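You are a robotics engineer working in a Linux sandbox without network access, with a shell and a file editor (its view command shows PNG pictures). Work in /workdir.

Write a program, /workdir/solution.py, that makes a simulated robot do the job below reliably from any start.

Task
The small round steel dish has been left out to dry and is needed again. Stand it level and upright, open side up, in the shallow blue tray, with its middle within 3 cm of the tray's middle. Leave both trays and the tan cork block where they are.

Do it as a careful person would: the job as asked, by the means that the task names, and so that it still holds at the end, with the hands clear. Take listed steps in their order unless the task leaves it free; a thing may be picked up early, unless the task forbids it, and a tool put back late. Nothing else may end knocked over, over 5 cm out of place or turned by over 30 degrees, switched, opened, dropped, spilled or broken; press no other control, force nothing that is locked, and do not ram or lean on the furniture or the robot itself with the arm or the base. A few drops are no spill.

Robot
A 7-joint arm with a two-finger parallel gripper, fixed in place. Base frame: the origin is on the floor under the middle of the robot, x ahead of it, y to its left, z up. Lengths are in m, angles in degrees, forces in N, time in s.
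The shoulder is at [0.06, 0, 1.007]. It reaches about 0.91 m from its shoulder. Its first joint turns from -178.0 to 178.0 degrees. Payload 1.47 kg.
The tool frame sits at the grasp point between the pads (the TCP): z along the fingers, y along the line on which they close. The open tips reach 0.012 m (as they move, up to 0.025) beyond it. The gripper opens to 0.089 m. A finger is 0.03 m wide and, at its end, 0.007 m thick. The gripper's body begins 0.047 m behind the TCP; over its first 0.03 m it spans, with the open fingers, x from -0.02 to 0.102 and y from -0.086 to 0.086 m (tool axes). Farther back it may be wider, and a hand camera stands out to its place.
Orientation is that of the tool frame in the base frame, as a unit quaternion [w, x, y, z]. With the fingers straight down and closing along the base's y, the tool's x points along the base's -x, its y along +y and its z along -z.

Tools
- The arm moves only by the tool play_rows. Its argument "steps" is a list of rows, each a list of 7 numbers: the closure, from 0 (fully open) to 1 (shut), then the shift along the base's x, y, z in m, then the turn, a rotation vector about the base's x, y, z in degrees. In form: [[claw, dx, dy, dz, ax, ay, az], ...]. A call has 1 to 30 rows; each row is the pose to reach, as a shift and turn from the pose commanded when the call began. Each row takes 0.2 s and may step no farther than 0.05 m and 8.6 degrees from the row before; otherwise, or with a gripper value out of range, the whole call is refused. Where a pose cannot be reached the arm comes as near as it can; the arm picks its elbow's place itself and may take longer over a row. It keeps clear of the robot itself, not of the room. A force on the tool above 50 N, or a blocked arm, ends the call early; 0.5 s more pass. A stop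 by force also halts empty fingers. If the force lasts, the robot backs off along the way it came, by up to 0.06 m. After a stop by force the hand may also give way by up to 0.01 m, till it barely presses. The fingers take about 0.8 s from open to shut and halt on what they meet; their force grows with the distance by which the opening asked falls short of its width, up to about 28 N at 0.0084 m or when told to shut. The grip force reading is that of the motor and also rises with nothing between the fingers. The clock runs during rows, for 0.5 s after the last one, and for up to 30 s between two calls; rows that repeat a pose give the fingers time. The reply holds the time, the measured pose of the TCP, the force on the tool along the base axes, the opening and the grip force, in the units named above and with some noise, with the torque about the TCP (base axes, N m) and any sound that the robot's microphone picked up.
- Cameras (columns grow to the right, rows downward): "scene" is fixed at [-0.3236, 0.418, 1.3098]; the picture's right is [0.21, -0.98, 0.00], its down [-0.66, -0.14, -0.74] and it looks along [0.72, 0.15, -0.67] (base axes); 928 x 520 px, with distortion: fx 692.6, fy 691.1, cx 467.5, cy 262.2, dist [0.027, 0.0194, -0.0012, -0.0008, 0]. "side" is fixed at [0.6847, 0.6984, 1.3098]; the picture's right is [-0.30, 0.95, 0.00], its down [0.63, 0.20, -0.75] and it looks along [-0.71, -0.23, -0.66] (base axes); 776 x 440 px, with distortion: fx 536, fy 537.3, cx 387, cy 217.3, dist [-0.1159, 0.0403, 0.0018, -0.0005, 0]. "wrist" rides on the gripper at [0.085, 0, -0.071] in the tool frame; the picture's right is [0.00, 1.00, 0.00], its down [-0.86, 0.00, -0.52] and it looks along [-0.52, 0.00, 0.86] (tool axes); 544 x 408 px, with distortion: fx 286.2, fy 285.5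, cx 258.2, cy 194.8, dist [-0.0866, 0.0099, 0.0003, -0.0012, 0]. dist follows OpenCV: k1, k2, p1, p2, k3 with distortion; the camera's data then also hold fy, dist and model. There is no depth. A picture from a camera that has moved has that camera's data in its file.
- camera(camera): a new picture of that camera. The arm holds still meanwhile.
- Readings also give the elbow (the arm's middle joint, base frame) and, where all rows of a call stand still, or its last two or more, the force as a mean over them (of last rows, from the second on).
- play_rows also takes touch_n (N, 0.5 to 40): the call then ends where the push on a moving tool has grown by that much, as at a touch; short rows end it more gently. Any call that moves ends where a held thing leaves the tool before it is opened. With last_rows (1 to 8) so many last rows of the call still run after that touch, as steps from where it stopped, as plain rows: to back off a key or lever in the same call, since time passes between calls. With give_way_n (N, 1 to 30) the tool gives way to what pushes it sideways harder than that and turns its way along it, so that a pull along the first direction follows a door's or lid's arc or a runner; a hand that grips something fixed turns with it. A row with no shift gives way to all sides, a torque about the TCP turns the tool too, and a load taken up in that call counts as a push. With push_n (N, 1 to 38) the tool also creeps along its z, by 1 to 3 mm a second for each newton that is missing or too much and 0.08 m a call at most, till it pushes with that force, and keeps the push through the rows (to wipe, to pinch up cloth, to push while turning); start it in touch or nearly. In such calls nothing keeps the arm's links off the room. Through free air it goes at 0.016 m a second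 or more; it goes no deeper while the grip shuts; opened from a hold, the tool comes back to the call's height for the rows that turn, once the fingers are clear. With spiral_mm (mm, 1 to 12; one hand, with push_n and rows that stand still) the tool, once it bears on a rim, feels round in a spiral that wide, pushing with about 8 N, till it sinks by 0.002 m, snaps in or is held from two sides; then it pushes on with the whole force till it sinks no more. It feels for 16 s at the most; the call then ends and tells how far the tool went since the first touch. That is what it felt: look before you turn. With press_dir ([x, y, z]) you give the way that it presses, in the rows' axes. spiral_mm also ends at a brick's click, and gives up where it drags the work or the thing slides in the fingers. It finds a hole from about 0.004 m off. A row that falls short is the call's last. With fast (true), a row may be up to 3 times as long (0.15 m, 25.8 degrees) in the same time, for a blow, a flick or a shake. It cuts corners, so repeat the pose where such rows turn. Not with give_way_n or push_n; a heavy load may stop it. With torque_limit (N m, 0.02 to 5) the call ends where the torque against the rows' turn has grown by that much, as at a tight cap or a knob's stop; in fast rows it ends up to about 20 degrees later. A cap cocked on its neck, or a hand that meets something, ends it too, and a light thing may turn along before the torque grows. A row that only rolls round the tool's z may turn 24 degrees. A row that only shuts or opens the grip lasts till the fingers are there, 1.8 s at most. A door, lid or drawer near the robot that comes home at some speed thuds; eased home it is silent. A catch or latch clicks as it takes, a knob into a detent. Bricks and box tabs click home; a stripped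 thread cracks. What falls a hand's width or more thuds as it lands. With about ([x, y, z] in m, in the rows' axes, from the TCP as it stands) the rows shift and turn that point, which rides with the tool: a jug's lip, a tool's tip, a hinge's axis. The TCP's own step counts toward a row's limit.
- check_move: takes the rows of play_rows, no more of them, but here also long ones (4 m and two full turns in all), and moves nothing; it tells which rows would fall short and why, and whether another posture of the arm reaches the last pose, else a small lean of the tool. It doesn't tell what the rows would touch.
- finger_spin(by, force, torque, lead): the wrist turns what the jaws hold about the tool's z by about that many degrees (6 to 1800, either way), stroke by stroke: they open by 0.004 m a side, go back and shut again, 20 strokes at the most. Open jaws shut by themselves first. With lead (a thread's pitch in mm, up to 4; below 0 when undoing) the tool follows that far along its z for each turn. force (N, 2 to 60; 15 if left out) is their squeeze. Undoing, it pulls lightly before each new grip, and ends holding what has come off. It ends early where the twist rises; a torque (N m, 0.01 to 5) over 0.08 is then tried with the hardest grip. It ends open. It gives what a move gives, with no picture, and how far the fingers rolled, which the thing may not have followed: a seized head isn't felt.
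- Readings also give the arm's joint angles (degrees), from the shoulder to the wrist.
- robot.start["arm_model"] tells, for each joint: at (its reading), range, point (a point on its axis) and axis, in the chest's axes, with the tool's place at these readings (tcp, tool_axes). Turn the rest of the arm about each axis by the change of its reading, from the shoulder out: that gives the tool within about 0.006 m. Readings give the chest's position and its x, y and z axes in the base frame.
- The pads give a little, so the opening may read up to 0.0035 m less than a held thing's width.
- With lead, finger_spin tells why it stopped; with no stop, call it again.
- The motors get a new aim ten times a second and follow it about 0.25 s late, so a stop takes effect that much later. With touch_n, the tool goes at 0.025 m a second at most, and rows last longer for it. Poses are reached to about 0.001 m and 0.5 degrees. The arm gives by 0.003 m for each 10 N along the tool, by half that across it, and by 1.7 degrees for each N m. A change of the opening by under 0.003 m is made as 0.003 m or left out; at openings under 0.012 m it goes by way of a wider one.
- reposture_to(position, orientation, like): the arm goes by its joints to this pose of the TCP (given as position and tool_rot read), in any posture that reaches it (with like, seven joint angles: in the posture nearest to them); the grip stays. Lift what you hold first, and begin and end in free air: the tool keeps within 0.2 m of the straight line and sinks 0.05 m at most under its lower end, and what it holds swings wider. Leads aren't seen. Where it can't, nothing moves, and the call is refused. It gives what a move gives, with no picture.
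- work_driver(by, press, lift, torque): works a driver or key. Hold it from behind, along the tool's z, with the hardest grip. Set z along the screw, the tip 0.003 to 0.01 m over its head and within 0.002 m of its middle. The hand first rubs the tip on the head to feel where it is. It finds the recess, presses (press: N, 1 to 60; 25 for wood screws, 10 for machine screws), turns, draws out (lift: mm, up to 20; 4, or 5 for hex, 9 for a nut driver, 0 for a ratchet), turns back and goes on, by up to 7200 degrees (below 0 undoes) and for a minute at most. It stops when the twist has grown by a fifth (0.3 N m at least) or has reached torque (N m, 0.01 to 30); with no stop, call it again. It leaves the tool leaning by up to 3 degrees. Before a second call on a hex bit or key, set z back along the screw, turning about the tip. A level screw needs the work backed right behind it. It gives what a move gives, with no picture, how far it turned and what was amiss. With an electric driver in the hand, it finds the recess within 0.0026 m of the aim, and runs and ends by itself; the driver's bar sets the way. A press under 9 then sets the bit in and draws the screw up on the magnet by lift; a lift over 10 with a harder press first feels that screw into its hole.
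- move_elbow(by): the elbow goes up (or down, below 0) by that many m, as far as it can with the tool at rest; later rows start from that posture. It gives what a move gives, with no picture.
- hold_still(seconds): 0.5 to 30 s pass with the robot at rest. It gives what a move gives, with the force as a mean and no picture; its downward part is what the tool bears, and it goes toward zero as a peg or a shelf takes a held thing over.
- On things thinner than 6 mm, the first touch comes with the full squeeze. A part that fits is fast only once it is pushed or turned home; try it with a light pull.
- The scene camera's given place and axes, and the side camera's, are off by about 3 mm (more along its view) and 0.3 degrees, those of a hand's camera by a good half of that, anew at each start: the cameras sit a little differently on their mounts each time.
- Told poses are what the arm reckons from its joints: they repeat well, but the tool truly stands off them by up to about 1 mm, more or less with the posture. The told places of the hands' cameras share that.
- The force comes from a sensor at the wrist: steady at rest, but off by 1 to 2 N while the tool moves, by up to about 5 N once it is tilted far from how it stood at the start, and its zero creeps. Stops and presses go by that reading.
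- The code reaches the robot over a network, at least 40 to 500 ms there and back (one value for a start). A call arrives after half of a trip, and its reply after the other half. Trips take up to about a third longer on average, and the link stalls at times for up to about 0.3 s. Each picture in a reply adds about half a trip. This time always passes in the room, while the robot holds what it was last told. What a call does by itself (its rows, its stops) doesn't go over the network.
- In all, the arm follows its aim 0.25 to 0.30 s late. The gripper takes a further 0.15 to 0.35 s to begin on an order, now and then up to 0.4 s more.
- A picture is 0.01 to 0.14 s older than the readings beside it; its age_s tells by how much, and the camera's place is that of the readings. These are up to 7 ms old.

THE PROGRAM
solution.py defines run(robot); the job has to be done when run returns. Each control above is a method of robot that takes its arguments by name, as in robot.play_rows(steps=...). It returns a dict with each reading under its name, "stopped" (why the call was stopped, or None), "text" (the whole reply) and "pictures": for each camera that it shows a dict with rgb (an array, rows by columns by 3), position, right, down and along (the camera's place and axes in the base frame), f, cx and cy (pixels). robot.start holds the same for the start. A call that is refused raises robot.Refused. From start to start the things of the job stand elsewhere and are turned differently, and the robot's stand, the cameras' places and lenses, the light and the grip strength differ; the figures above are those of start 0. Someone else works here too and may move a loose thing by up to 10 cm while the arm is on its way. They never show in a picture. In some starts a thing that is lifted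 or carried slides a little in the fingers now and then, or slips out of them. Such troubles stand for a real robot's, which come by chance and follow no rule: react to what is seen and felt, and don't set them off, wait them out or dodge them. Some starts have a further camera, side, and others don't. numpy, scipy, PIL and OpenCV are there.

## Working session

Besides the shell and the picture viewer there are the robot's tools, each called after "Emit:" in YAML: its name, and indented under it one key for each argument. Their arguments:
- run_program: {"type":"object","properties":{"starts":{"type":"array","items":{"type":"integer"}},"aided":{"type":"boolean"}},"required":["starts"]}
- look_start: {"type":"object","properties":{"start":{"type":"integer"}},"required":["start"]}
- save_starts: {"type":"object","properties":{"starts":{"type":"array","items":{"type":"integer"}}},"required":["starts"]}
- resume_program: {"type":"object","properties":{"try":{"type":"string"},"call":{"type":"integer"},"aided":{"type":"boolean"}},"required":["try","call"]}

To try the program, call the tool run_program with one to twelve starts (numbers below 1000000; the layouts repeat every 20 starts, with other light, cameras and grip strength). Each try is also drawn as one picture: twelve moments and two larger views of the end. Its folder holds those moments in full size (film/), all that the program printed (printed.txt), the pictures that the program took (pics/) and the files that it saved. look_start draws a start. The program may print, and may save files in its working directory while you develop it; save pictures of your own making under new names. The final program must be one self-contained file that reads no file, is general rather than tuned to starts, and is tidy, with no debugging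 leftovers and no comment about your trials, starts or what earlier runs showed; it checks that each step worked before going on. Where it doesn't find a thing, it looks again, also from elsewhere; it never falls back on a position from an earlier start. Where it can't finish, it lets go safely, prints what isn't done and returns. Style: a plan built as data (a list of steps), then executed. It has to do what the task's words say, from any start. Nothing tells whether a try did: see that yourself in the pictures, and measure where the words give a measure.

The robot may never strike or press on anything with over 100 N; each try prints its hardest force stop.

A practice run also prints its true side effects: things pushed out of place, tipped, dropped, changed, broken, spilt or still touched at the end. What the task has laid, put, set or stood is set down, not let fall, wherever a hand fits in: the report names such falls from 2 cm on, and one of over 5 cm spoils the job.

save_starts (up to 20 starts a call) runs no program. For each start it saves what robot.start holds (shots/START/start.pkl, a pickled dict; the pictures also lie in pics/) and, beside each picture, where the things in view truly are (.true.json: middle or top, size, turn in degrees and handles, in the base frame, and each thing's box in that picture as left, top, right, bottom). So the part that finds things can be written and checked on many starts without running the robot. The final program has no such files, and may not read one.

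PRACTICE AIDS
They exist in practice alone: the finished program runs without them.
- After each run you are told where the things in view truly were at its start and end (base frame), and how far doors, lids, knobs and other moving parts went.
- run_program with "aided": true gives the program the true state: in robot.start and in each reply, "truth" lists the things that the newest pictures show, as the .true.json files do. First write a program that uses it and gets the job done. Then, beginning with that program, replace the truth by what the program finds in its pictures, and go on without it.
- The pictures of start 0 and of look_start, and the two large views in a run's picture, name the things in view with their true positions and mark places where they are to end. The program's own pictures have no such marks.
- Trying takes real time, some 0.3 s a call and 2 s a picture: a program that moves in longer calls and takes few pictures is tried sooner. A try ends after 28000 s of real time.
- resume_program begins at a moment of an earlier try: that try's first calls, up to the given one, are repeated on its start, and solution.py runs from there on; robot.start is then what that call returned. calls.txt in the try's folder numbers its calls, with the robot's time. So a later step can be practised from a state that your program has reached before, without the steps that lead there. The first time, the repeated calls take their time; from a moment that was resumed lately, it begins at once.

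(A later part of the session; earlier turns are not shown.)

```bash
cd /workdir && cp main.py main_lean.py && cp main_pitch.py main.py && cp main.py solution.py && wc -l solution.py && cat solution.py
```

```text
759 solution.py
"""Stand the steel dish in the middle of the blue tray.

The dish is about as wide as the open jaws, so it is pinched by its wall, one finger inside and one
outside. Dish and tray are found by fitting their outlines to the edges in the pictures.
"""
from collections import namedtuple

import cv2
import numpy as np
from scipy.ndimage import maximum_filter
from scipy.spatial.transform import Rotation

UP = np.array([0.0, 0.0, 1.0])
SHOULDER = np.array([0.06, 0.0, 1.007])

# Shapes, in metres and degrees.
RIM_RADIUS, FOOT_RADIUS, DISH_HEIGHT, WALL_FLARE = 0.0431, 0.0383, 0.032, 8.0
INNER_RADIUS, INNER_DEPTH = 0.0378, 0.0276      # the line where the dish's wall curves into its floor
TRAY_HALF, TRAY_HEIGHT, TRAY_FLOOR, TRAY_FLARE = np.array([0.0937, 0.0635]), 0.024, 0.002, 0.003
FULL_OPENING, FINGER_REACH = 0.089, 0.025

# Ways of working.
STRADDLE = 0.025            # opening with which the fingers pass along the wall
PINCH_DEPTH = 0.022         # of the finger tips below the rim
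HELD_OPENING = (0.002, 0.013)
LOW_THINGS = 0.032          # height under which a finger may meet a tray's wall or the cork
CARRY_HEIGHT = 0.045        # of the dish's underside above the table
DISH_WEIGHT = 0.7           # in newtons
DISH_SEEN, TRAY_SEEN, TRAY_WHOLE = 0.45, 0.35, 0.6      # least share of an outline that edges must bear out
MAX_SETBACKS = 14


class Setback(Exception):
    """A step did not work out."""


def unit(v):
    return v / np.linalg.norm(v, axis=-1, keepdims=True)


def heading(angle):
    return np.stack([np.cos(angle), np.sin(angle), np.zeros_like(angle)], axis=-1)


def bearing(point):
    """Direction of a point as seen from the shoulder."""
    return np.arctan2(point[1] - SHOULDER[1], point[0] - SHOULDER[0])


def tilt(axis):
    return np.degrees(np.arccos(np.clip(axis[2], -1, 1)))


# ---------------------------------------------------------------- pictures

def sample(image, pixels):
    """Bilinear look-up; zero outside the picture."""
    flat = pixels.reshape(-1, 2).astype(np.float32)
    grid = np.resize(flat, (len(flat) // 1024 + 1, 1024, 2))
    values = cv2.remap(image, grid, None, cv2.INTER_LINEAR, borderValue=0)
    return values.reshape(-1, *image.shape[2:])[:len(flat)].reshape(pixels.shape[:-1] + image.shape[2:])


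class View:
    """One picture with its camera model and its edges; `hidden` lists convex bodies to ignore."""

    def __init__(self, picture, hidden=()):
        rgb = np.asarray(picture["rgb"], np.float32)
        self.shape = rgb.shape[:2]
        self.origin = np.asarray(picture["position"], float)
        self.axes = np.array([picture["right"], picture["down"], picture["along"]], float)
        self.focal = np.array([picture["f"], picture.get("fy", picture["f"])], float)
        self.centre = np.array([picture["cx"], picture["cy"]], float)
        self.dist = np.asarray(picture.get("dist", np.zeros(5)), float)
        self.free = np.ones(self.shape, np.uint8)
        for corners in hidden:
            cv2.fillConvexPoly(self.free, cv2.convexHull(np.int32(self.project(corners))), 0)
        red, _, blue = np.moveaxis(cv2.GaussianBlur(rgb, (0, 0), 0.8), 2, 0)
        self.blueness = (blue - red) / (blue + red + 12.0)
        self.blueness -= min(np.percentile(self.blueness, 35), 0.0)     # takes out a warm colour cast
        self.edges = {"any": self.trace(np.sqrt(rgb + 4.0), 0.06),
                      "blue": self.trace(np.clip(self.blueness, 0.12, 0.43), 0.02)}
        self.fields = {}

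    def project(self, points):
        local = (points - self.origin) @ self.axes.T
        depth = np.maximum(local[..., 2], 1e-3)
        x, y = local[..., 0] / depth, local[..., 1] / depth
        k1, k2, p1, p2, k3 = self.dist
        r2 = np.minimum(x * x + y * y, 2.0)
        gain = 1 + r2 * (k1 + r2 * (k2 + r2 * k3))
        u = x * gain + 2 * p1 * x * y + p2 * (r2 + 2 * x * x)
        v = y * gain + p1 * (r2 + 2 * y * y) + 2 * p2 * x * y
        return np.clip(np.stack([u, v], -1) * self.focal + self.centre, -3000, 3000)

    def rays(self, pixels):
        matrix = np.array([[self.focal[0], 0, self.centre[0]], [0, self.focal[1], self.centre[1]], [0, 0, 1]])
        flat = cv2.undistortPoints(np.asarray(pixels, float).reshape(-1, 1, 2), matrix, self.dist)[:, 0]
        return np.c_[flat, np.ones(len(flat))] @ self.axes

    def on_plane(self, rays, z):
        return self.origin[:2] + rays[:, :2] * ((z - self.origin[2]) / np.minimum(rays[:, 2:], -1e-3))

    def trace(self, image, clear):
        """Thin edges: pixels, direction across, and strength (0 to 1, a half at the slope `clear`)."""
        fine, soft = (cv2.GaussianBlur(image, (0, 0), blur).reshape(*self.shape, -1) for blur in (1, 3))
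        gy, gx = np.gradient(fine, axis=(0, 1))
        xx, yy, xy = (gx * gx).mean(2), (gy * gy).mean(2), (gx * gy).mean(2)
        slope = np.hypot(xx - yy, 2 * xy) ** 0.5
        unshaded = np.sqrt(np.square(np.gradient(fine - soft, axis=(0, 1))).sum(0).mean(2))
        sharp = np.minimum(slope, 1.8 * unshaded)
        grain = np.median(sharp)
        rows, cols = np.nonzero((sharp > max(0.5 * clear, 2 * grain)) & (self.free > 0))
        pixels, peak = np.c_[cols, rows].astype(float), slope[rows, cols]
        angle = 0.5 * np.arctan2(2 * xy, xx - yy)[rows, cols]
        across = heading(angle)[:, :2]
        before, after = sample(slope, pixels - across), sample(slope, pixels + across)
        ridge = (peak > before) & (peak >= after)
        pixels += across * (0.5 * (after - before) / np.maximum(2 * peak - before - after, 1e-9))[:, None]
        strength = 1 / (1 + (max(clear, 3 * grain) / sharp[rows, cols]) ** 2)
        return pixels[ridge], angle[ridge], strength[ridge]

    def field(self, kind, blur):
        """Edge directions as doubled-angle vectors, spread by `blur` pixels."""
        if (kind, blur) not in self.fields:
            pixels, angle, strength = self.edges[kind]
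            vectors = strength[:, None] * heading(2 * angle)[:, :2]
            field = np.zeros((self.shape[0] + 2, self.shape[1] + 2, 2), np.float32)
            corner = np.floor(pixels).astype(int)
            for step in ((0, 0), (0, 1), (1, 0), (1, 1)):
                share = np.prod(1 - np.abs(pixels - corner - step), axis=1)
                np.add.at(field, (corner[:, 1] + step[1], corner[:, 0] + step[0]), vectors * share[:, None])
            self.fields[kind, blur] = cv2.GaussianBlur(field[:-2, :-2], (0, 0), blur) * (2.5 * blur)
        return self.fields[kind, blur]

    def match(self, kind, points, tangents, slack):
        """How well edges within `slack` metres follow each model point, and whether it is in sight."""
        pixels = self.project(points)
        way = self.project(points + 1e-3 * tangents) - pixels
        cos2, sin2 = way[..., 1] ** 2 - way[..., 0] ** 2, -2 * way[..., 0] * way[..., 1]
        blur = slack * self.focal[0] / np.linalg.norm(points[0].mean(0) - self.origin)
        found = sample(self.field(kind, 2 ** (np.round(2 * np.log2(np.clip(blur, 1, 16))) / 2)), pixels)
        agreement = (found[..., 0] * cos2 + found[..., 1] * sin2) / (np.hypot(cos2, sin2) + 1e-9)
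        return np.clip(agreement, -0.2, 1.0), sample(self.free, pixels)


def climb(score, start, spread, slacks, count=160, rounds=4):
    """Maximise score(poses, slack) by sampling round the best poses, from coarse to fine."""
    rng = np.random.default_rng(0)
    best, shape = np.array(start, float), np.diag(np.square(spread))
    for slack in np.repeat(slacks, rounds):
        poses = rng.multivariate_normal(best, shape, count, method="eigh")
        poses[0] = best
        elite = poses[np.argsort(-score(poses, slack))[:count // 8]]
        steps = elite - best
        best, shape = elite[:count // 16].mean(0), 0.3 * shape + 0.7 * steps.T @ steps / len(steps)
    return best, float(score(best[None], slacks[-1])[0])


# ---------------------------------------------------------------- the dish
# Its pose: x, y, z of the rim's middle, then x, y of the unit axis that points out of the opening.

def dish_axis(poses):
    lean = poses[..., 3:5]
    return unit(np.concatenate([lean, np.sqrt(np.maximum(1 - (lean ** 2).sum(-1, keepdims=True), 0.05))], -1))


def dish_bottom(poses):
    """Height of the dish's lowest point."""
    upright = dish_axis(poses)[..., 2]
    return poses[..., 2] - DISH_HEIGHT * upright - FOOT_RADIUS * np.sqrt(np.maximum(1 - upright ** 2, 0))


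def dish_score(views, poses, slack):
    """Share of the rim and of the unhidden bottom edge that the pictures' edges bear out."""
    axis, middle = dish_axis(poses)[:, None], poses[:, None, :3]
    first = unit(np.cross([0.0, 1.0, 0.0], axis))
    turn = np.linspace(0, 2 * np.pi, 48, endpoint=False)[:, None]
    out = np.cos(turn) * first + np.sin(turn) * np.cross(axis, first)
    along = np.cross(axis, out)
    total = 0.0
    for view in views:
        eye = view.origin - middle
        rise = np.maximum((eye * axis).sum(-1, keepdims=True), 1e-3)
        aside = eye - rise * axis
        at_rim = INNER_RADIUS * out + (aside - INNER_RADIUS * out) * DISH_HEIGHT / (rise + DISH_HEIGHT)
        inside = np.linalg.norm(at_rim, axis=-1) < RIM_RADIUS - 0.002
        outside = (aside * out).sum(-1) > RIM_RADIUS + 0.25 * rise[..., 0]
        bottom = np.where(outside[..., None], FOOT_RADIUS * out - DISH_HEIGHT * axis,
                          INNER_RADIUS * out - INNER_DEPTH * axis)
        rim, rim_seen = view.match("any", middle + RIM_RADIUS * out, along, slack)
        low, low_seen = view.match("any", middle + bottom, along, slack)
        weight = 0.6 * (inside | outside)
        total = total + (rim + weight * low).sum(1) / np.maximum((rim_seen + weight * low_seen).sum(1), 45)
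    return total / len(views)


def fit_dish(views, table, guess, shift, lean, slacks):
    """The best pose near a guess that is open side up and not sunk into the table, and its score."""
    def score(poses, slack):
        sunk, steep = table - 0.01 - dish_bottom(poses), 0.65 - dish_axis(poses)[:, 2]
        return dish_score(views, poses, slack) - 20 * np.maximum(sunk, 0) - 5 * np.maximum(steep, 0)
    return climb(score, guess, [shift, shift, shift, lean, lean], slacks)


def dish_guesses(view, table, near=None):
    """Places within reach where many edges vote for a level circle of the rim's size."""
    pixels, angle, strength = view.edges["any"]
    if not len(pixels):
        return []
    rays, next_rays = view.rays(pixels), view.rays(pixels + heading(angle + np.pi / 2)[:, :2])
    cell, size = 0.004, 450
    corner = SHOULDER[:2] - cell * size / 2
    levels = table + np.arange(0.032, 0.075, 0.007)
    votes = np.zeros((len(levels), size, size))
    for level, z in zip(votes, levels):
        points = view.on_plane(rays, z)
        step = view.on_plane(next_rays, z) - points
        length = np.linalg.norm(step, axis=1) + 1e-9
        across = step[:, ::-1] * [1, -1] / length[:, None]
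        middles = np.vstack([points + RIM_RADIUS * across, points - RIM_RADIUS * across])
        tally = np.histogram2d(*((middles - corner) / cell).T, bins=size, range=[[0, size]] * 2,
                               weights=np.tile(strength * np.minimum(length, cell), 2))[0]
        level[:] = cv2.GaussianBlur(tally, (0, 0), 1.2) - cv2.GaussianBlur(tally, (0, 0), 6)
    places = corner + cell * (np.moveaxis(np.indices((size, size)), 0, -1) + 0.5)
    span = np.linalg.norm(places - SHOULDER[:2], axis=-1)
    allowed = (span > 0.38) & (span < 0.85)
    if near is not None:
        allowed &= np.linalg.norm(places - near[:2], axis=-1) < 0.16
    best = votes.max(0) * allowed
    peaks = np.argwhere((best == maximum_filter(best, 7)) & (best > 0))
    peaks = peaks[np.argsort(-best[tuple(peaks.T)])[:8]]
    return [np.r_[places[i, j], levels[votes[:, i, j].argmax()], 0, 0] for i, j in peaks]


def spot_dish(views, table, least):
    """Poses of the dish that score at least so much in a picture from afar, the likeliest first."""
    fits = [fit_dish([view], table, guess, 0.005, 0.08, (0.004, 0.003))
            for view in views for guess in dish_guesses(view, table)]
    return [pose for pose, score in sorted(fits, key=lambda fit: -fit[1]) if score > least]


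def measure_dish(view, table, near):
    """The dish's pose in one close picture, however it leans, or None."""
    leans = [np.zeros(2), *(0.35 * heading(np.radians(np.arange(0, 360, 60)))[:, :2])]
    guesses = [near] + dish_guesses(view, table, near)[:3]
    starts = guesses + [np.r_[guess[:2], table + 0.045, lean] for guess in guesses[:2] for lean in leans]
    rough = [fit_dish([view], table, start, 0.007, 0.12, (0.004, 0.002)) for start in starts]
    rough.sort(key=lambda fit: -fit[1])
    fine = [fit_dish([view], table, pose, 0.002, 0.04, (0.001, 0.0006)) for pose, _ in rough[:5]]
    pose, score = max(fine, key=lambda fit: fit[1])
    return pose if score > DISH_SEEN else None


# ---------------------------------------------------------------- the tray
# Its pose: x, y, z of the middle of its underside, then the direction of its long sides.

def tray_axes(poses):
    return np.stack([heading(poses[..., 3]), heading(poses[..., 3] + np.pi / 2)], -2)


def tray_score(view, poses, slack):
    """Share of the tray's outline that the edges of blue things bear out."""
    sides = [(sign * np.eye(2)[k], TRAY_HALF[k], TRAY_HALF[1 - k] - 0.014) for k in (0, 1) for sign in (1, -1)]
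    normals = np.repeat([normal for normal, _, _ in sides], 12, axis=0) @ tray_axes(poses)
    spots = poses[:, None, :3] + np.array([normal * out + normal[::-1] * half * t for normal, out, half in sides
                                           for t in np.linspace(-1, 1, 12)]) @ tray_axes(poses)
    eye = view.origin - spots
    facing = (eye * normals).sum(-1) > eye[..., 2] * TRAY_FLARE / TRAY_HEIGHT
    outline = spots + np.where(facing[..., None], -TRAY_FLARE * normals, TRAY_HEIGHT * UP)
    return view.match("blue", outline, np.cross(UP, normals), slack)[0].mean(1)


def tray_guesses(view, table):
    """Poses that suit the largest blue patches; with no table height, a patch's size gives its distance."""
    _, labels, stats, _ = cv2.connectedComponentsWithStats(np.uint8(view.blueness > 0.2))
    areas = stats[:, cv2.CC_STAT_AREA]
    shifts = np.arange(-0.072, 0.073, 0.012)
    grid = np.stack(np.meshgrid(shifts, shifts, 0, np.radians(np.arange(0, 180, 10))), -1).reshape(-1, 4)
    for label in 1 + np.argsort(-areas[1:])[:2]:
        if areas[label] < 300:
            continue
        rays = view.rays(cv2.convexHull(np.int32(np.argwhere(labels == label)[:, ::-1])))
        z = table
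        if z is None:
            length = max(cv2.minAreaRect(np.float32(view.on_plane(rays, view.origin[2] - 1)))[1])
            z = view.origin[2] - (2 * TRAY_HALF[0] + TRAY_HEIGHT / 4) / length - TRAY_HEIGHT / 2
        middle = np.array(cv2.minAreaRect(np.float32(view.on_plane(rays, z + TRAY_HEIGHT / 2)))[0])
        if np.linalg.norm(np.r_[middle, z] - SHOULDER) < 1.1:
< truncated lines 292-466 >
...ngs

    @property
    def table(self):
        return self.tray[2]

    # Looking.

    def hover(self, point, distance, aside=0.0):
        """Bring the wrist camera over a point, leaning outward as far as the reach demands."""
        outward = heading(bearing(point))
        for lean in (WALL_FLARE, 18, 28, 38):
            goal = Pose(point - 0.04 * outward, tool_rotation(UP, outward, lean))
            goal = Pose(goal.place([aside, 0, -distance]), goal.rotation)
            if self.arm.reaches(goal):
                self.arm.move(goal)
                return True
        return False

    def outlooks(self):
        """Pictures of all cameras, first from where the hand is, then from high up along the work area."""
        yield self.arm.views()
        scene = self.arm.robot.start["pictures"]["scene"]
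        middle = self.tray if self.tray is not None else np.add(scene["position"], 0.9 * np.array(scene["along"]))
        for turn in (0, -25, -50, 25):
            outward = heading(bearing(middle) + np.radians(turn))
            goal = Pose(SHOULDER + 0.5 * outward, tool_rotation(UP, outward, 15))
            if self.arm.reaches(goal):
                self.arm.move(goal)
                yield self.arm.views()

    def inspect(self, guess):
        """Look closely at a likely place; tells whether two pictures in a row show the dish in the same pose."""
        seen = None
        for distance, aside in ((0.2, -0.03), (0.14, 0.0), (0.17, 0.04)):
            if not self.hover(guess[:3], distance, aside):
                return False
            view = self.arm.view()
            pose = measure_dish(view, self.table, guess)
            if pose is not None and seen is not None:
                joint, _ = fit_dish([seen, view], self.table, pose, 0.003, 0.05, (0.002, 0.001))
                if min(dish_score([each], joint[None], 0.001)[0] for each in (seen, view)) > DISH_SEEN:
                    self.dish, self.overview = joint, view
                    return True
            seen, guess = (None, guess) if pose is None else (view, pose)
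        return False

    def track_dish(self):
        """Measure how the dish sits in the fingers, since it may have slid; gives the picture."""
        if not self.arm.holding:
            raise Setback("the dish is not in the fingers")
        view, tool = self.arm.view(), self.arm.pose
        middle, axis = self.in_hand
        guess = np.r_[tool.place(middle), tool.rotation.apply(axis)[:2]]
        fits = [fit_dish([view], self.table, guess, shift, lean, (slack, slack / 2, 0.0006))
                for shift, lean, slack in ((0.002, 0.04, 0.0015), (0.005, 0.12, 0.003), (0.008, 0.25, 0.004))]
        pose, score = max(fits, key=lambda fit: fit[1])
        if score > DISH_SEEN:
            undo = tool.rotation.inv()
            self.in_hand = undo.apply(pose[:3] - tool.position), undo.apply(dish_axis(pose))
        self.dish = np.r_[tool.place(self.in_hand[0]), tool.rotation.apply(self.in_hand[1])[:2]]
        return view

    def raise_dish(self):
        """Take the held dish straight up, if it is not yet above the low things."""
        self.track_dish()
        missing = self.table + CARRY_HEIGHT - dish_bottom(self.dish)
        if missing > 0.003:
            self.arm.move(self.arm.aim.raised(missing), speed=0.05)

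    # Choosing poses.

    def choose_grasp(self):
        """A reachable pinch with room for the hand: above low things and on the robot's side if possible."""
        axis, options = dish_axis(self.dish), []
        for turn, pitch in [(turn, 0) for turn in range(-160, 61, 20)] + [(-40, 15), (-55, 25), (-65, 35)]:
            inward = unit(np.cross(np.cross(axis, heading(bearing(self.dish) + np.radians(turn))), axis))
            rotation = tool_rotation(axis, inward, WALL_FLARE, pitch)
            depth = PINCH_DEPTH / 2 - 0.01 * np.sin(np.radians(pitch))
            pinch = self.dish[:3] - (FOOT_RADIUS + 0.0005) * inward - depth * axis
            grasp = Pose(pinch, rotation).back(FINGER_REACH - PINCH_DEPTH / 2)
            if hand_is_clear(grasp, self.tray) and all(
                    np.linalg.norm(grasp.position - spot) > 0.03 for spot in self.blocked):
                sunk = 1000 * max(0.0, self.table + LOW_THINGS - outer_tip(grasp)[:, 2].min())
                options.append((abs(turn) + 3 * pitch + 4 * tilt(rotation.apply([0, 0, -1])) + 15 * sunk, grasp))
        for _, grasp in sorted(options, key=lambda option: option[0]):
            if self.arm.reaches(grasp.back(0.1), grasp.back(0.045), grasp):
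                return grasp
        self.blocked.clear()
        raise Setback("no side of the dish is free and within reach")

    def holding_level(self, foot, turn=0.0):
        """The tool pose that holds the dish level with the middle of its underside at `foot`."""
        middle, axis = self.in_hand
        rotation = self.arm.aim.rotation
        rotation = Rotation.from_rotvec(turn * UP) * Rotation.align_vectors(UP, rotation.apply(axis))[0] * rotation
        return Pose(foot + DISH_HEIGHT * UP - rotation.apply(middle), rotation)

    def choose_stand(self):
        """The tool pose that stands the dish in the tray, with room for the outer finger to open."""
        outward = heading(bearing(self.tray))
        x, y, _ = self.holding_level(self.tray[:3]).rotation.apply([0, 1, 0])
        radial = (bearing(self.tray) - np.arctan2(y, x) + np.pi) % (2 * np.pi) - np.pi
        for short in (0.0, 0.008, 0.016):
            foot = self.tray[:3] + TRAY_FLOOR * UP - short * outward
            if beyond_tray_wall(self.tray, foot) > -RIM_RADIUS - 0.006:
                break
            for turn in sorted(range(-165, 61, 15), key=abs):
                stand = self.holding_level(foot, radial + np.radians(turn))
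                if hand_is_clear(stand, self.tray) and self.arm.reaches(stand.raised(CARRY_HEIGHT), stand):
                    return stand
        raise Setback("the middle of the tray is out of reach")

    # The steps.

    def ready_arm(self):
        """Bring the elbow up and the wrist to mid-range, so that no joint runs into its limit later."""
        joints = self.arm.reading["joint angles"]
        if abs(joints[2]) < 35 and -150 < joints[6] < 0:
            return
        for turn in (0, -30, 30):
            position = SHOULDER + Rotation.from_rotvec(turn * UP, degrees=True).apply(self.arm.aim.position - SHOULDER)
            goal = Pose(position, tool_rotation(UP, heading(bearing(position)), 0))
            if self.arm.reposture(goal, [float(np.degrees(bearing(position))), 0, 0, 120, 0, 60, -90]):
                return
        raise Setback("there is no way to a better posture")

    def clear_hand(self):
        """Open the fingers and draw them out upward; a dish that they still hold is put down first."""
        if self.arm.holding:
            self.arm.feel(self.arm.aim.raised(self.table - 0.01 + FINGER_REACH - self.arm.aim.position[2]), 3)
        if self.low:
            self.last_spot = np.r_[self.arm.pose.position[:2], self.table + 0.04, 0, 0]
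            self.arm.grip(STRADDLE)
            self.arm.move(self.arm.aim.back(0.04), speed=0.06)
            self.arm.move(self.arm.aim.raised(max(0.0, self.table + 0.16 - self.arm.aim.position[2])))
            self.low = False
        self.arm.grip(FULL_OPENING)

    def locate_tray(self):
        table = None if self.tray is None else self.table
        for views in self.outlooks():
            tray = find_tray(views, table)
            if tray is not None and self.hover(tray[:3], 0.22, aside=0.02):
                tray = find_tray([self.arm.view()], table)
                if tray is not None:
                    self.tray = tray
                    return
        raise Setback("the blue tray was not found")

    def locate_dish(self):
        """Look first where the hand last was down, then at clear sightings, and last at faint ones."""
        if self.last_spot is not None and self.inspect(self.last_spot):
            return
        tried = []
        for least in (0.7, 0.45):
            for views in self.outlooks():
                guesses = [guess for guess in spot_dish(views, self.table, least)
                           if np.linalg.norm(guess[:2] - self.tray[:2]) < 0.65
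                           and all(np.linalg.norm(guess[:2] - place) > 0.05 for place in tried)]
                if guesses:
                    if self.inspect(guesses[0]):
                        return
                    tried.append(guesses[0][:2])
        raise Setback("the dish was not found")

    def line_up(self):
        """Hover over the wall, and make sure from there that the dish is where it was measured."""
        self.arm.grip(STRADDLE)
        self.grasp = self.choose_grasp()
        self.low = True
        if np.linalg.norm(self.arm.way_to(self.grasp)[3:]) > 25:
            self.arm.move(self.grasp.back(0.1))
        self.arm.move(self.grasp.back(0.045), speed=0.12)
        view = self.arm.view()
        dish, _ = fit_dish([self.overview, view], self.table, self.dish, 0.002, 0.04, (0.0015, 0.0007))
        if dish_score([view], dish[None], 0.001)[0] < DISH_SEEN:
            raise Setback("the dish is no longer where it was")
        turn = Rotation.align_vectors(dish_axis(dish), dish_axis(self.dish))[0]
        self.grasp = Pose(dish[:3] + turn.apply(self.grasp.position - self.dish[:3]), turn * self.grasp.rotation)
        self.dish = dish

    def straddle_wall(self):
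        self.arm.move(self.grasp.back(0.035), speed=0.08)
        self.tare = self.arm.load()
        if self.arm.feel(self.grasp, 3) and np.linalg.norm(self.arm.pose.position - self.grasp.position) > 0.005:
            self.blocked.append(self.grasp.position)
            raise Setback("a finger met something on its way down")
        dish, score = fit_dish([self.arm.view()], self.table, self.dish, 0.002, 0.03, (0.0015, 0.0007))
        if score < DISH_SEEN or np.linalg.norm(dish[:3] - self.dish[:3]) > 0.007:
            raise Setback("the dish's wall is not between the fingers")

    def pinch_wall(self):
        undo = self.grasp.rotation.inv()
        self.in_hand = undo.apply(self.dish[:3] - self.grasp.position), undo.apply(dish_axis(self.dish))
        self.arm.grip(0.0)
        if not self.arm.holding:
            raise Setback(f"the fingers shut to {self.arm.reading['opening']} m, which is not the dish's wall")

    def lift_dish(self):
        """Lift the dish; after a pinch low enough to catch a tray's wall too, tell by the weight if it did."""
        self.raise_dish()
        weight = self.arm.load() - self.tare
        if not self.arm.holding:
            raise Setback("it did not come up with the fingers")
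        if outer_tip(self.grasp)[:, 2].min() < self.table + TRAY_HEIGHT + 0.003 and weight > DISH_WEIGHT + 0.4:
            self.blocked.append(self.grasp.position)
            raise Setback("something else came up with it")
        self.blocked.clear()

    def carry_dish(self):
        """Bring the dish level over the tray, and see from there that nobody has moved the tray."""
        self.raise_dish()
        for higher in (0.0, 0.0, 0.05, 0.12, 0.05):
            self.arm.move(self.choose_stand().raised(CARRY_HEIGHT - TRAY_FLOOR + higher), speed=0.12)
            view = self.track_dish()
            close = find_tray([view], self.table, self.tray)
            if close is not None and np.linalg.norm(close[:2] - self.tray[:2]) < 0.007:
                self.tray = close
                return
            tray = close if close is not None else find_tray(self.arm.views(), self.table)
            if tray is not None:
                self.tray = tray
        raise Setback("the tray was not seen under the dish")

    def set_down(self):
        """Lower the dish until it is borne, and see that this is by the tray's floor and not by its wall."""
        stand = self.choose_stand()
        self.arm.move(stand.raised(TRAY_HEIGHT + 0.008), speed=0.08)
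        touched = self.arm.feel(stand.raised(-0.02), 3)
        self.track_dish()
        if not touched or dish_bottom(self.dish) > self.table + TRAY_FLOOR + 0.009:
            raise Setback("the dish did not come down on the tray's floor")

    def let_go(self):
        self.arm.grip(STRADDLE - 0.004)
        if self.arm.reading["opening"] < HELD_OPENING[1]:
            raise Setback("the fingers did not open")
        self.arm.move(self.arm.aim.back(0.04), speed=0.06)
        self.arm.move(self.arm.aim.back(0.1))
        self.low = False

    def check_result(self):
        for aside in (0.0, 0.04, -0.03):
            if aside:
                self.hover(self.tray[:3], 0.18, aside)
            view = self.arm.view()
            tray, dish = find_tray([view], self.table, self.tray), measure_dish(view, self.table, self.dish)
            if tray is None or dish is None:
                continue
            self.tray, offset, lean = tray, np.linalg.norm(dish[:2] - tray[:2]), tilt(dish_axis(dish))
            if offset < 0.024 and lean < 6 and dish_bottom(dish) < self.table + 0.014:
                print(f"The dish stands in the blue tray, {1000 * offset:.0f} mm from its middle, "
                      f"level within {np.ceil(lean):.0f} degrees.")
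                return
        raise Setback("the dish was not seen standing level in the middle of the tray")


# Each step checks its own outcome. After a setback the work goes on at `if_held` while the dish
# is still in the fingers, and at `otherwise` if it is not.
Step = namedtuple("Step", "name action if_held otherwise", defaults=("carry it over the tray", "clear the hand"))

PLAN = [
    Step("ready the arm", Job.ready_arm),
    Step("clear the hand", Job.clear_hand),
    Step("find the blue tray", Job.locate_tray),
    Step("find the dish", Job.locate_dish),
    Step("line up with its wall", Job.line_up),
    Step("straddle the wall", Job.straddle_wall),
    Step("pinch the wall", Job.pinch_wall),
    Step("lift the dish", Job.lift_dish, if_held="clear the hand"),
    Step("carry it over the tray", Job.carry_dish),
    Step("set it down", Job.set_down),
    Step("let go", Job.let_go),
    Step("check the result", Job.check_result),
]


def run(robot):
    job, names = Job(robot), [step.name for step in PLAN]
    index = setbacks = 0
    while index < len(PLAN) and setbacks <= MAX_SETBACKS:
        step = PLAN[index]
        try:
            step.action(job)
            index += 1
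        except (Setback, robot.Refused) as trouble:
            print(f"Could not {step.name}: {trouble}.")
            setbacks += 1
            index = names.index(step.if_held if job.arm.holding else step.otherwise)
    if index < len(PLAN):
        print("Not done: the dish is not known to stand level in the middle of the blue tray.")
        try:
            job.clear_hand()
        except (Setback, robot.Refused) as trouble:
            print(f"Could not clear the hand: {trouble}.")
```

```bash
cd /workdir && ls && cat tail.py f_pitch.py f_lean.py f_drop.py f_move.py f_none.py; ls runs
```

```text
data.py
dump.py
exp_aided.py
f_drop.py
f_lean.py
f_move.py
f_none.py
f_pitch.py
layouts.pkl
main.py
main_lean.py
main_pitch.py
mont.py
pics
replay.py
runs
shots
solution.py
start0
t1.py
t2.py
t3.py
t4.py
t5.py
t6.py
t7.py
t8.py
t9.py
tail.py
v
vis.py


# ======== practice harness (not part of the final program)
_run = run
def run(robot):
    import sys, pickle
    sys.stdout = open('out.txt', 'w', buffering=1)
    np.set_printoptions(precision=4, suppress=True, linewidth=200)
    start = robot.start
    seed = int(abs(start['pictures']['scene']['f'] * 10 + start['pictures']['wrist']['cx'] * 1000))
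    rng = np.random.default_rng(seed)
    if NO_SIDE: start['pictures'].pop('side', None)
    T = {}
    def truth(r):
        for t in r.get('truth', []): T[t['name']] = t
    truth(start)
    _view = Arm.view
    def view(self, camera='wrist'):
        r = self.robot.camera(camera=camera); truth(r)
        bodies = hand_bodies(self.reading["opening"]) if camera == "wrist" else []
        return View(r['pictures'][camera], [self.pose.place(b) for b in bodies])
    Arm.view = view
    _load = Arm.load
    def load(self):
        r = _load(self); print('LOAD', r, self.reading['wrist_force'], self.reading['torque'], self.reading['gripper_force']); return r
    Arm.load = load
    S = []
    _fit, _score, _ft = fit_dish, dish_score, fit_tray
    def fd(*a):
        r = _fit(*a); S.append(('f', r[1])); return r
    def ds(views, poses, slack):
        r = _score(views, poses, slack)
        if len(poses) == 1 and sys._getframe(1).f_code.co_name != 'score': S.append(('s', r[0]))
        return r
    def ft(*a):
        r = _ft(*a); S.append(('t', r[1])); return r
    globals().update(fit_dish=fd, dish_score=ds, fit_tray=ft)
    fired = []
    def wrap(step):
        def action(job):
            if step.name == 'carry it over the tray' and len(fired) < FAULTS:
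                fired.append(1); fault(job, rng, T, len(fired))
            try: step.action(job)
            finally:
                if S: print('  SC', step.name, ' '.join(f'{k}{v:.2f}' for k, v in S[-9:])); S.clear()
                D = T.get('steel alcohol dish', {}); r = job.arm.reading
                d = None if job.dish is None else (job.dish[:3] - 0.016 * dish_axis(job.dish), round(float(tilt(dish_axis(job.dish))), 1))
                print(f"[{step.name}] t={r['t']} open={r['opening']} q={np.round(r['joint angles']).astype(int)} tray={job.tray} dish={d} true={D.get('centre')},{D.get('tilt')}".replace('array', ''))
        return step._replace(action=action)
    PLAN[:] = [wrap(s) for s in PLAN]
    _run(robot)
NO_SIDE = False
FAULTS = 1
OPTS = [(turn, 0) for turn in range(-160, 61, 20)]
def fault(job, rng, T, n):
    arm = job.arm
    r = np.linalg.norm(job.dish[:2] - SHOULDER[:2])
    at = SHOULDER[:2] + 0.775 * heading(np.array(bearing(job.dish) + np.radians(9)))[:2]
    goal = job.holding_level(np.r_[at, job.table + CARRY_HEIGHT], np.radians(9))
    arm.move(goal, speed=0.12)
    arm.feel(goal.raised(-0.05), 3)
    arm.grip(0.025); arm.move(arm.aim.back(0.04)); arm.grip(0.0)
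    print('FAULT put at', at)
    k = {0.28: 0, 0.18: 1}.get(round(T0[0], 2), 2)
    OPTS[:] = [[(-40, 15)], [(-55, 25)], [(-65, 35)]][k]
    raise Setback('injected')
T0 = []
_r2 = run
def run(robot):
    T0[:] = [t for t in robot.start['truth'] if t['name'] == 'steel alcohol dish'][0]['centre']
    _r2(robot)
NO_SIDE = False
FAULTS = 1
LEANS = [0, 9, 18]
def fault(job, rng, T, n):
    arm = job.arm
    r = np.linalg.norm(job.dish[:2] - SHOULDER[:2])
    at = SHOULDER[:2] + 0.775 * heading(np.array(bearing(job.dish) + np.radians(9)))[:2]
    goal = job.holding_level(np.r_[at, job.table + CARRY_HEIGHT], np.radians(9))
    arm.move(goal, speed=0.12)
    arm.feel(goal.raised(-0.05), 3)
    arm.grip(0.025); arm.move(arm.aim.back(0.04)); arm.grip(0.0)
    print('FAULT put at', at)
    k = {0.28: 0, 0.18: 1}.get(round(T0[0], 2), 2)
    LEANS[:] = [[18], [0, 9, 18], [9, 18]][k]
    raise Setback('injected')
T0 = []
_r2 = run
def run(robot):
    T0[:] = [t for t in robot.start['truth'] if t['name'] == 'steel alcohol dish'][0]['centre']
    _r2(robot)
NO_SIDE = True
FAULTS = 2
def fault(job, rng, T, n):
    arm = job.arm
    if n == 1:
        a, b = job.dish[:2], job.tray[:2]
        at = a + (b - a) / np.linalg.norm(b - a) * rng.uniform(0.01, 0.07)
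    else:
        k = rng.integers(2); o = np.zeros(2); o[k] = TRAY_HALF[k] + rng.uniform(-0.035, 0.035)
        at = min((job.tray[:2] + s * o @ tray_axes(job.tray)[:, :2] for s in (1, -1)), key=lambda p: np.linalg.norm(p - [0.6, 0.5] if job.tray[0] > 0.2 else p - [0.3, 0.7]))
    arm.move(job.holding_level(np.r_[at, job.table + CARRY_HEIGHT]), speed=0.12)
    arm.grip(0.05); arm.move(arm.aim.back(0.03)); arm.grip(0.0)
    print('FAULT drop at', at)
    raise Setback('injected')
NO_SIDE = True
FAULTS = 0
def _stale(name, what):
    i = [s.name for s in PLAN].index(name); act = PLAN[i].action; done = []
    def action(job):
        if not done:
            done.append(1)
            rng = np.random.default_rng(int(job.arm.robot.start['pictures']['scene']['f'] * 100) + i)
            k = int(job.arm.robot.start['pictures']['wrist']['f'] * 10) % 2
            if (name in ('line up with its wall', 'carry it over the tray')) == bool(k):
                d = heading(np.array(rng.uniform(0, 6.28))) * rng.uniform(0.02, 0.1)
                if what == 'tray': job.tray = job.tray + np.r_[d, rng.uniform(-.3, .3)]
                else:
                    job.dish = job.dish + np.r_[d, 0, 0]
                    if name == 'straddle the wall':
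                        if not job.arm.reaches(Pose(job.grasp.position + d, job.grasp.rotation)): d = -d; job.dish = job.dish + 2 * np.r_[d, 0, 0]
                        job.grasp = Pose(job.grasp.position + d, job.grasp.rotation); job.arm.move(job.grasp.back(0.045))
                print('FAULT', name, what, d)
        act(job)
    PLAN[i] = PLAN[i]._replace(action=action)
_stale('line up with its wall', 'dish'); _stale('straddle the wall', 'dish'); _stale('carry it over the tray', 'tray'); _stale('set it down', 'tray')
NO_SIDE = True
FAULTS = 0
002_start0
003_start1
003_start16
003_start19
003_start5
004_start1
004_start16
004_start19
004_start2
004_start3
004_start4
004_start5
004_start6
005_start7
006_start10
006_start11
006_start12
006_start13
006_start14
006_start15
006_start17
006_start18
006_start8
006_start9
007_start20
007_start21
007_start22
007_start23
007_start24
007_start25
010_start21
010_start24
010_start26
010_start27
010_start28
010_start29
011_start30
011_start31
011_start32
011_start33
011_start34
011_start35
011_start36
011_start37
012_start32
012_start33
012_start38
012_start39
013_start33
014_start42
014_start45
014_start49
014_start56
014_start58
014_start59
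014_start65
014_start68
014_start77
014_start79
015_start1000
015_start1001
015_start1002
015_start1003
015_start1004
015_start1005
015_start1006
015_start1007
015_start1008
015_start1009
017_start201
017_start204
017_start213
017_start214
017_start40
017_start70
017_start74
017_start76
018_start85
018_start89
018_start96
019_start85
019_start89
019_start96
```

```bash
cd /workdir && sed -n 288,470p solution.py
```

```text
        middle = np.array(cv2.minAreaRect(np.float32(view.on_plane(rays, z + TRAY_HEIGHT / 2)))[0])
        if np.linalg.norm(np.r_[middle, z] - SHOULDER) < 1.1:
            poses = np.r_[middle, z, 0] + grid
            yield poses[tray_score(view, poses, 0.008).argmax()]


def fit_tray(view, guess, find_height):
    """The best pose near a guess, and its score; the height changes only along the line of sight."""
    basis = np.eye(4)
    basis[2, :3] = unit(guess[:3] - view.origin) * find_height
    steps = np.zeros(4)
    for spread, slacks in (([0.008, 0.008, 0.03, 0.07], (0.008, 0.004)), ([0.002, 0.002, 0.005, 0.02], (0.002,))):
        steps, score = climb(lambda trial, slack: tray_score(view, guess + trial @ basis, slack),
                             steps, spread, slacks)
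    return guess + steps @ basis, score


def find_tray(views, table=None, last=None):
    """The blue tray's pose, or None. Telling its height as well takes a sight of all four sides."""
    fits = [fit_tray(view, guess, table is None) for view in views
            for guess in [*tray_guesses(view, table), last] if guess is not None]
    poses = [pose for pose, score in fits if score > (TRAY_WHOLE if table is None else TRAY_SEEN)]
    return max(poses, key=lambda pose: sum(tray_score(view, pose[None], 0.004)[0] for view in views), default=None)


def beyond_tray_wall(tray, points):
    """How far points lie outside the tray's walls, seen from above; negative inside."""
    return (np.abs((points - tray[:3]) @ tray_axes(tray).T) - TRAY_HALF).max(-1)


# ---------------------------------------------------------------- the hand

class Pose(namedtuple("Pose", "position rotation")):
    """A pose of the tool."""

    def place(self, points):
        return self.position + self.rotation.apply(points)

    def back(self, distance):
        return Pose(self.place([0, 0, -distance]), self.rotation)

    def raised(self, height):
        return Pose(self.position + height * UP, self.rotation)


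def tool_rotation(axis, inward, lean, pitch=0.0):
    """Fingers against `axis` and closing along `inward`; their tips lean inward and pitch toward the camera."""
    x = unit(np.cross(axis, inward))
    upright = Rotation.from_matrix(np.array([x, np.cross(x, axis), -axis]).T)
    return upright * Rotation.from_euler("XY", [-lean, pitch], degrees=True)


def hand_bodies(opening):
    """Corners of the fingers and their links, in the tool frame."""
    gap, tip = opening / 2, FINGER_REACH - 0.013 * (opening / FULL_OPENING) ** 2
    finger = [(gap - 0.001, tip + 0.001), (gap + 0.009, tip + 0.001), (gap - 0.001, -0.03), (gap + 0.018, -0.015)]
    link = [(gap, tip - 0.04), (gap + 0.018, tip - 0.04), (0.0, -0.047),
            (0.058 + 0.6 * gap, -0.05), (0.045 + 0.6 * gap, -0.038)]
    return [[(x, side * y, z) for x in (-0.016, 0.016) for y, z in outline]
            for side in (-1, 1) for outline in (finger, link)]


def outer_tip(pose):
    """Corners of the tip of the finger that stays outside the dish."""
    return pose.place([(x, -STRADDLE / 2 - y, FINGER_REACH) for x in (-0.015, 0.015) for y in (0.0, 0.01)])


def hand_is_clear(pose, tray):
    """Whether the hand's body stays above low things, and the outer finger off the table and the tray's wall."""
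    body = pose.place([(x, y, -0.047) for x in (-0.02, 0.102) for y in (-0.07, 0.07)])
    finger = outer_tip(pose)
    if body[:, 2].min() < tray[2] + 0.035 or finger[:, 2].min() < tray[2] + 0.002:
        return False
    beyond = beyond_tray_wall(tray, finger)
    return finger[:, 2].min() > tray[2] + TRAY_HEIGHT + 0.005 or beyond.max() < -0.005 or beyond.min() > 0.004


class Arm:
    """The robot, moved by poses in the base frame."""

    def __init__(self, robot):
        self.robot = robot
        self.reading = robot.start
        self.aim = self.pose
        self.claw = 0.0
        self.cameras = list(robot.start["pictures"])

    @property
    def pose(self):
        w, x, y, z = self.reading["tool_rot"]
        return Pose(np.array(self.reading["position"], float), Rotation.from_quat([x, y, z, w]))

    @property
    def holding(self):
        return self.claw == 1.0 and HELD_OPENING[0] < self.reading["opening"] < HELD_OPENING[1]

    def way_to(self, goal):
        turn = (goal.rotation * self.aim.rotation.inv()).as_rotvec(degrees=True)
        return np.r_[goal.position - self.aim.position, turn]

    def reaches(self, *goals):
        reply = self.robot.check_move(steps=[[self.claw, *self.way_to(goal).tolist()] for goal in goals])
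        return "would fall short" not in reply

    def play(self, way, shares, **options):
        """Go these shares of a shift and turn; tells why the robot stopped early, if it did."""
        self.reading = self.robot.play_rows(steps=[[self.claw, *(way * s).tolist()] for s in shares], **options)
        self.aim = self.pose if self.reading["stopped"] else Pose(
            self.aim.position + way[:3], Rotation.from_rotvec(way[3:], degrees=True) * self.aim.rotation)
        return self.reading["stopped"]

    def move(self, goal, speed=0.2):
        """Go through free air, starting and ending gently."""
        way = self.way_to(goal)
        rows = int(1.5 * max(np.linalg.norm(way[:3]) / (0.2 * speed), np.linalg.norm(way[3:]) / 8)) + 1
        legs = rows // 30 + 1
        time = np.linspace(0, 1, rows // legs + 2)[1:]
        for _ in range(legs):
            stopped = self.play(way / legs, time * time * (3 - 2 * time))
            if stopped:
                raise Setback(stopped)
        if np.linalg.norm(self.pose.position - goal.position) > 0.008:
            self.aim = self.pose
            raise Setback("the hand did not get where it was sent")

    def feel(self, goal, force):
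        """Creep along a straight line until something is touched; tells whether it was."""
        way = self.way_to(goal)
        rows = min(30, int(max(np.linalg.norm(way[:3]) / 0.004, np.linalg.norm(way[3:]) / 4)) + 1)
        return bool(self.play(way, np.arange(1, rows + 1) / rows, touch_n=force))

    def grip(self, opening):
        claw = 1.0 - opening / FULL_OPENING
        if claw != self.claw:
            self.claw = claw
            self.play(np.zeros(6), [1, 1])

    def load(self):
        """The downward force on the tool at rest."""
        self.reading = self.robot.hold_still(seconds=1.0)
        return -self.reading["wrist_force"][2]

    def reposture(self, goal, like):
        """Go to a pose in the posture nearest to the joint angles `like`; tells whether there was a way."""
        x, y, z, w = goal.rotation.as_quat().tolist()
        try:
            self.reading = self.robot.reposture_to(position=goal.position.tolist(), orientation=[w, x, y, z], like=like)
        except self.robot.Refused:
            return False
        self.aim = self.pose
        return True

    def view(self, camera="wrist"):
        picture = self.robot.camera(camera=camera)["pictures"][camera]
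        bodies = hand_bodies(self.reading["opening"]) if camera == "wrist" else []
        return View(picture, [self.pose.place(body) for body in bodies])

    def views(self):
        return [self.view(camera) for camera in self.cameras]


# ---------------------------------------------------------------- the job

class Job:
    """The steps of the job and what they have learnt so far."""

    def __init__(self, robot):
        self.arm = Arm(robot)
        self.tray = None        # pose of the tray
        self.dish = None        # pose of the dish
        self.overview = None    # the last close picture in which the dish was measured
        self.last_spot = None   # where the hand last was down, as a guess at the dish's pose
        self.grasp = None       # pose of the tool for the pinch
        self.blocked = []       # spots where the fingers met something other than the dish
        self.tare = 0.0         # load on the empty hand, turned as for the pinch
        self.in_hand = None     # the held dish's rim middle and axis, in the tool frame
        self.low = False        # whether the hand has gone down among the things

    @property
    def table(self):
        return self.tray[2]

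    # Looking.
```

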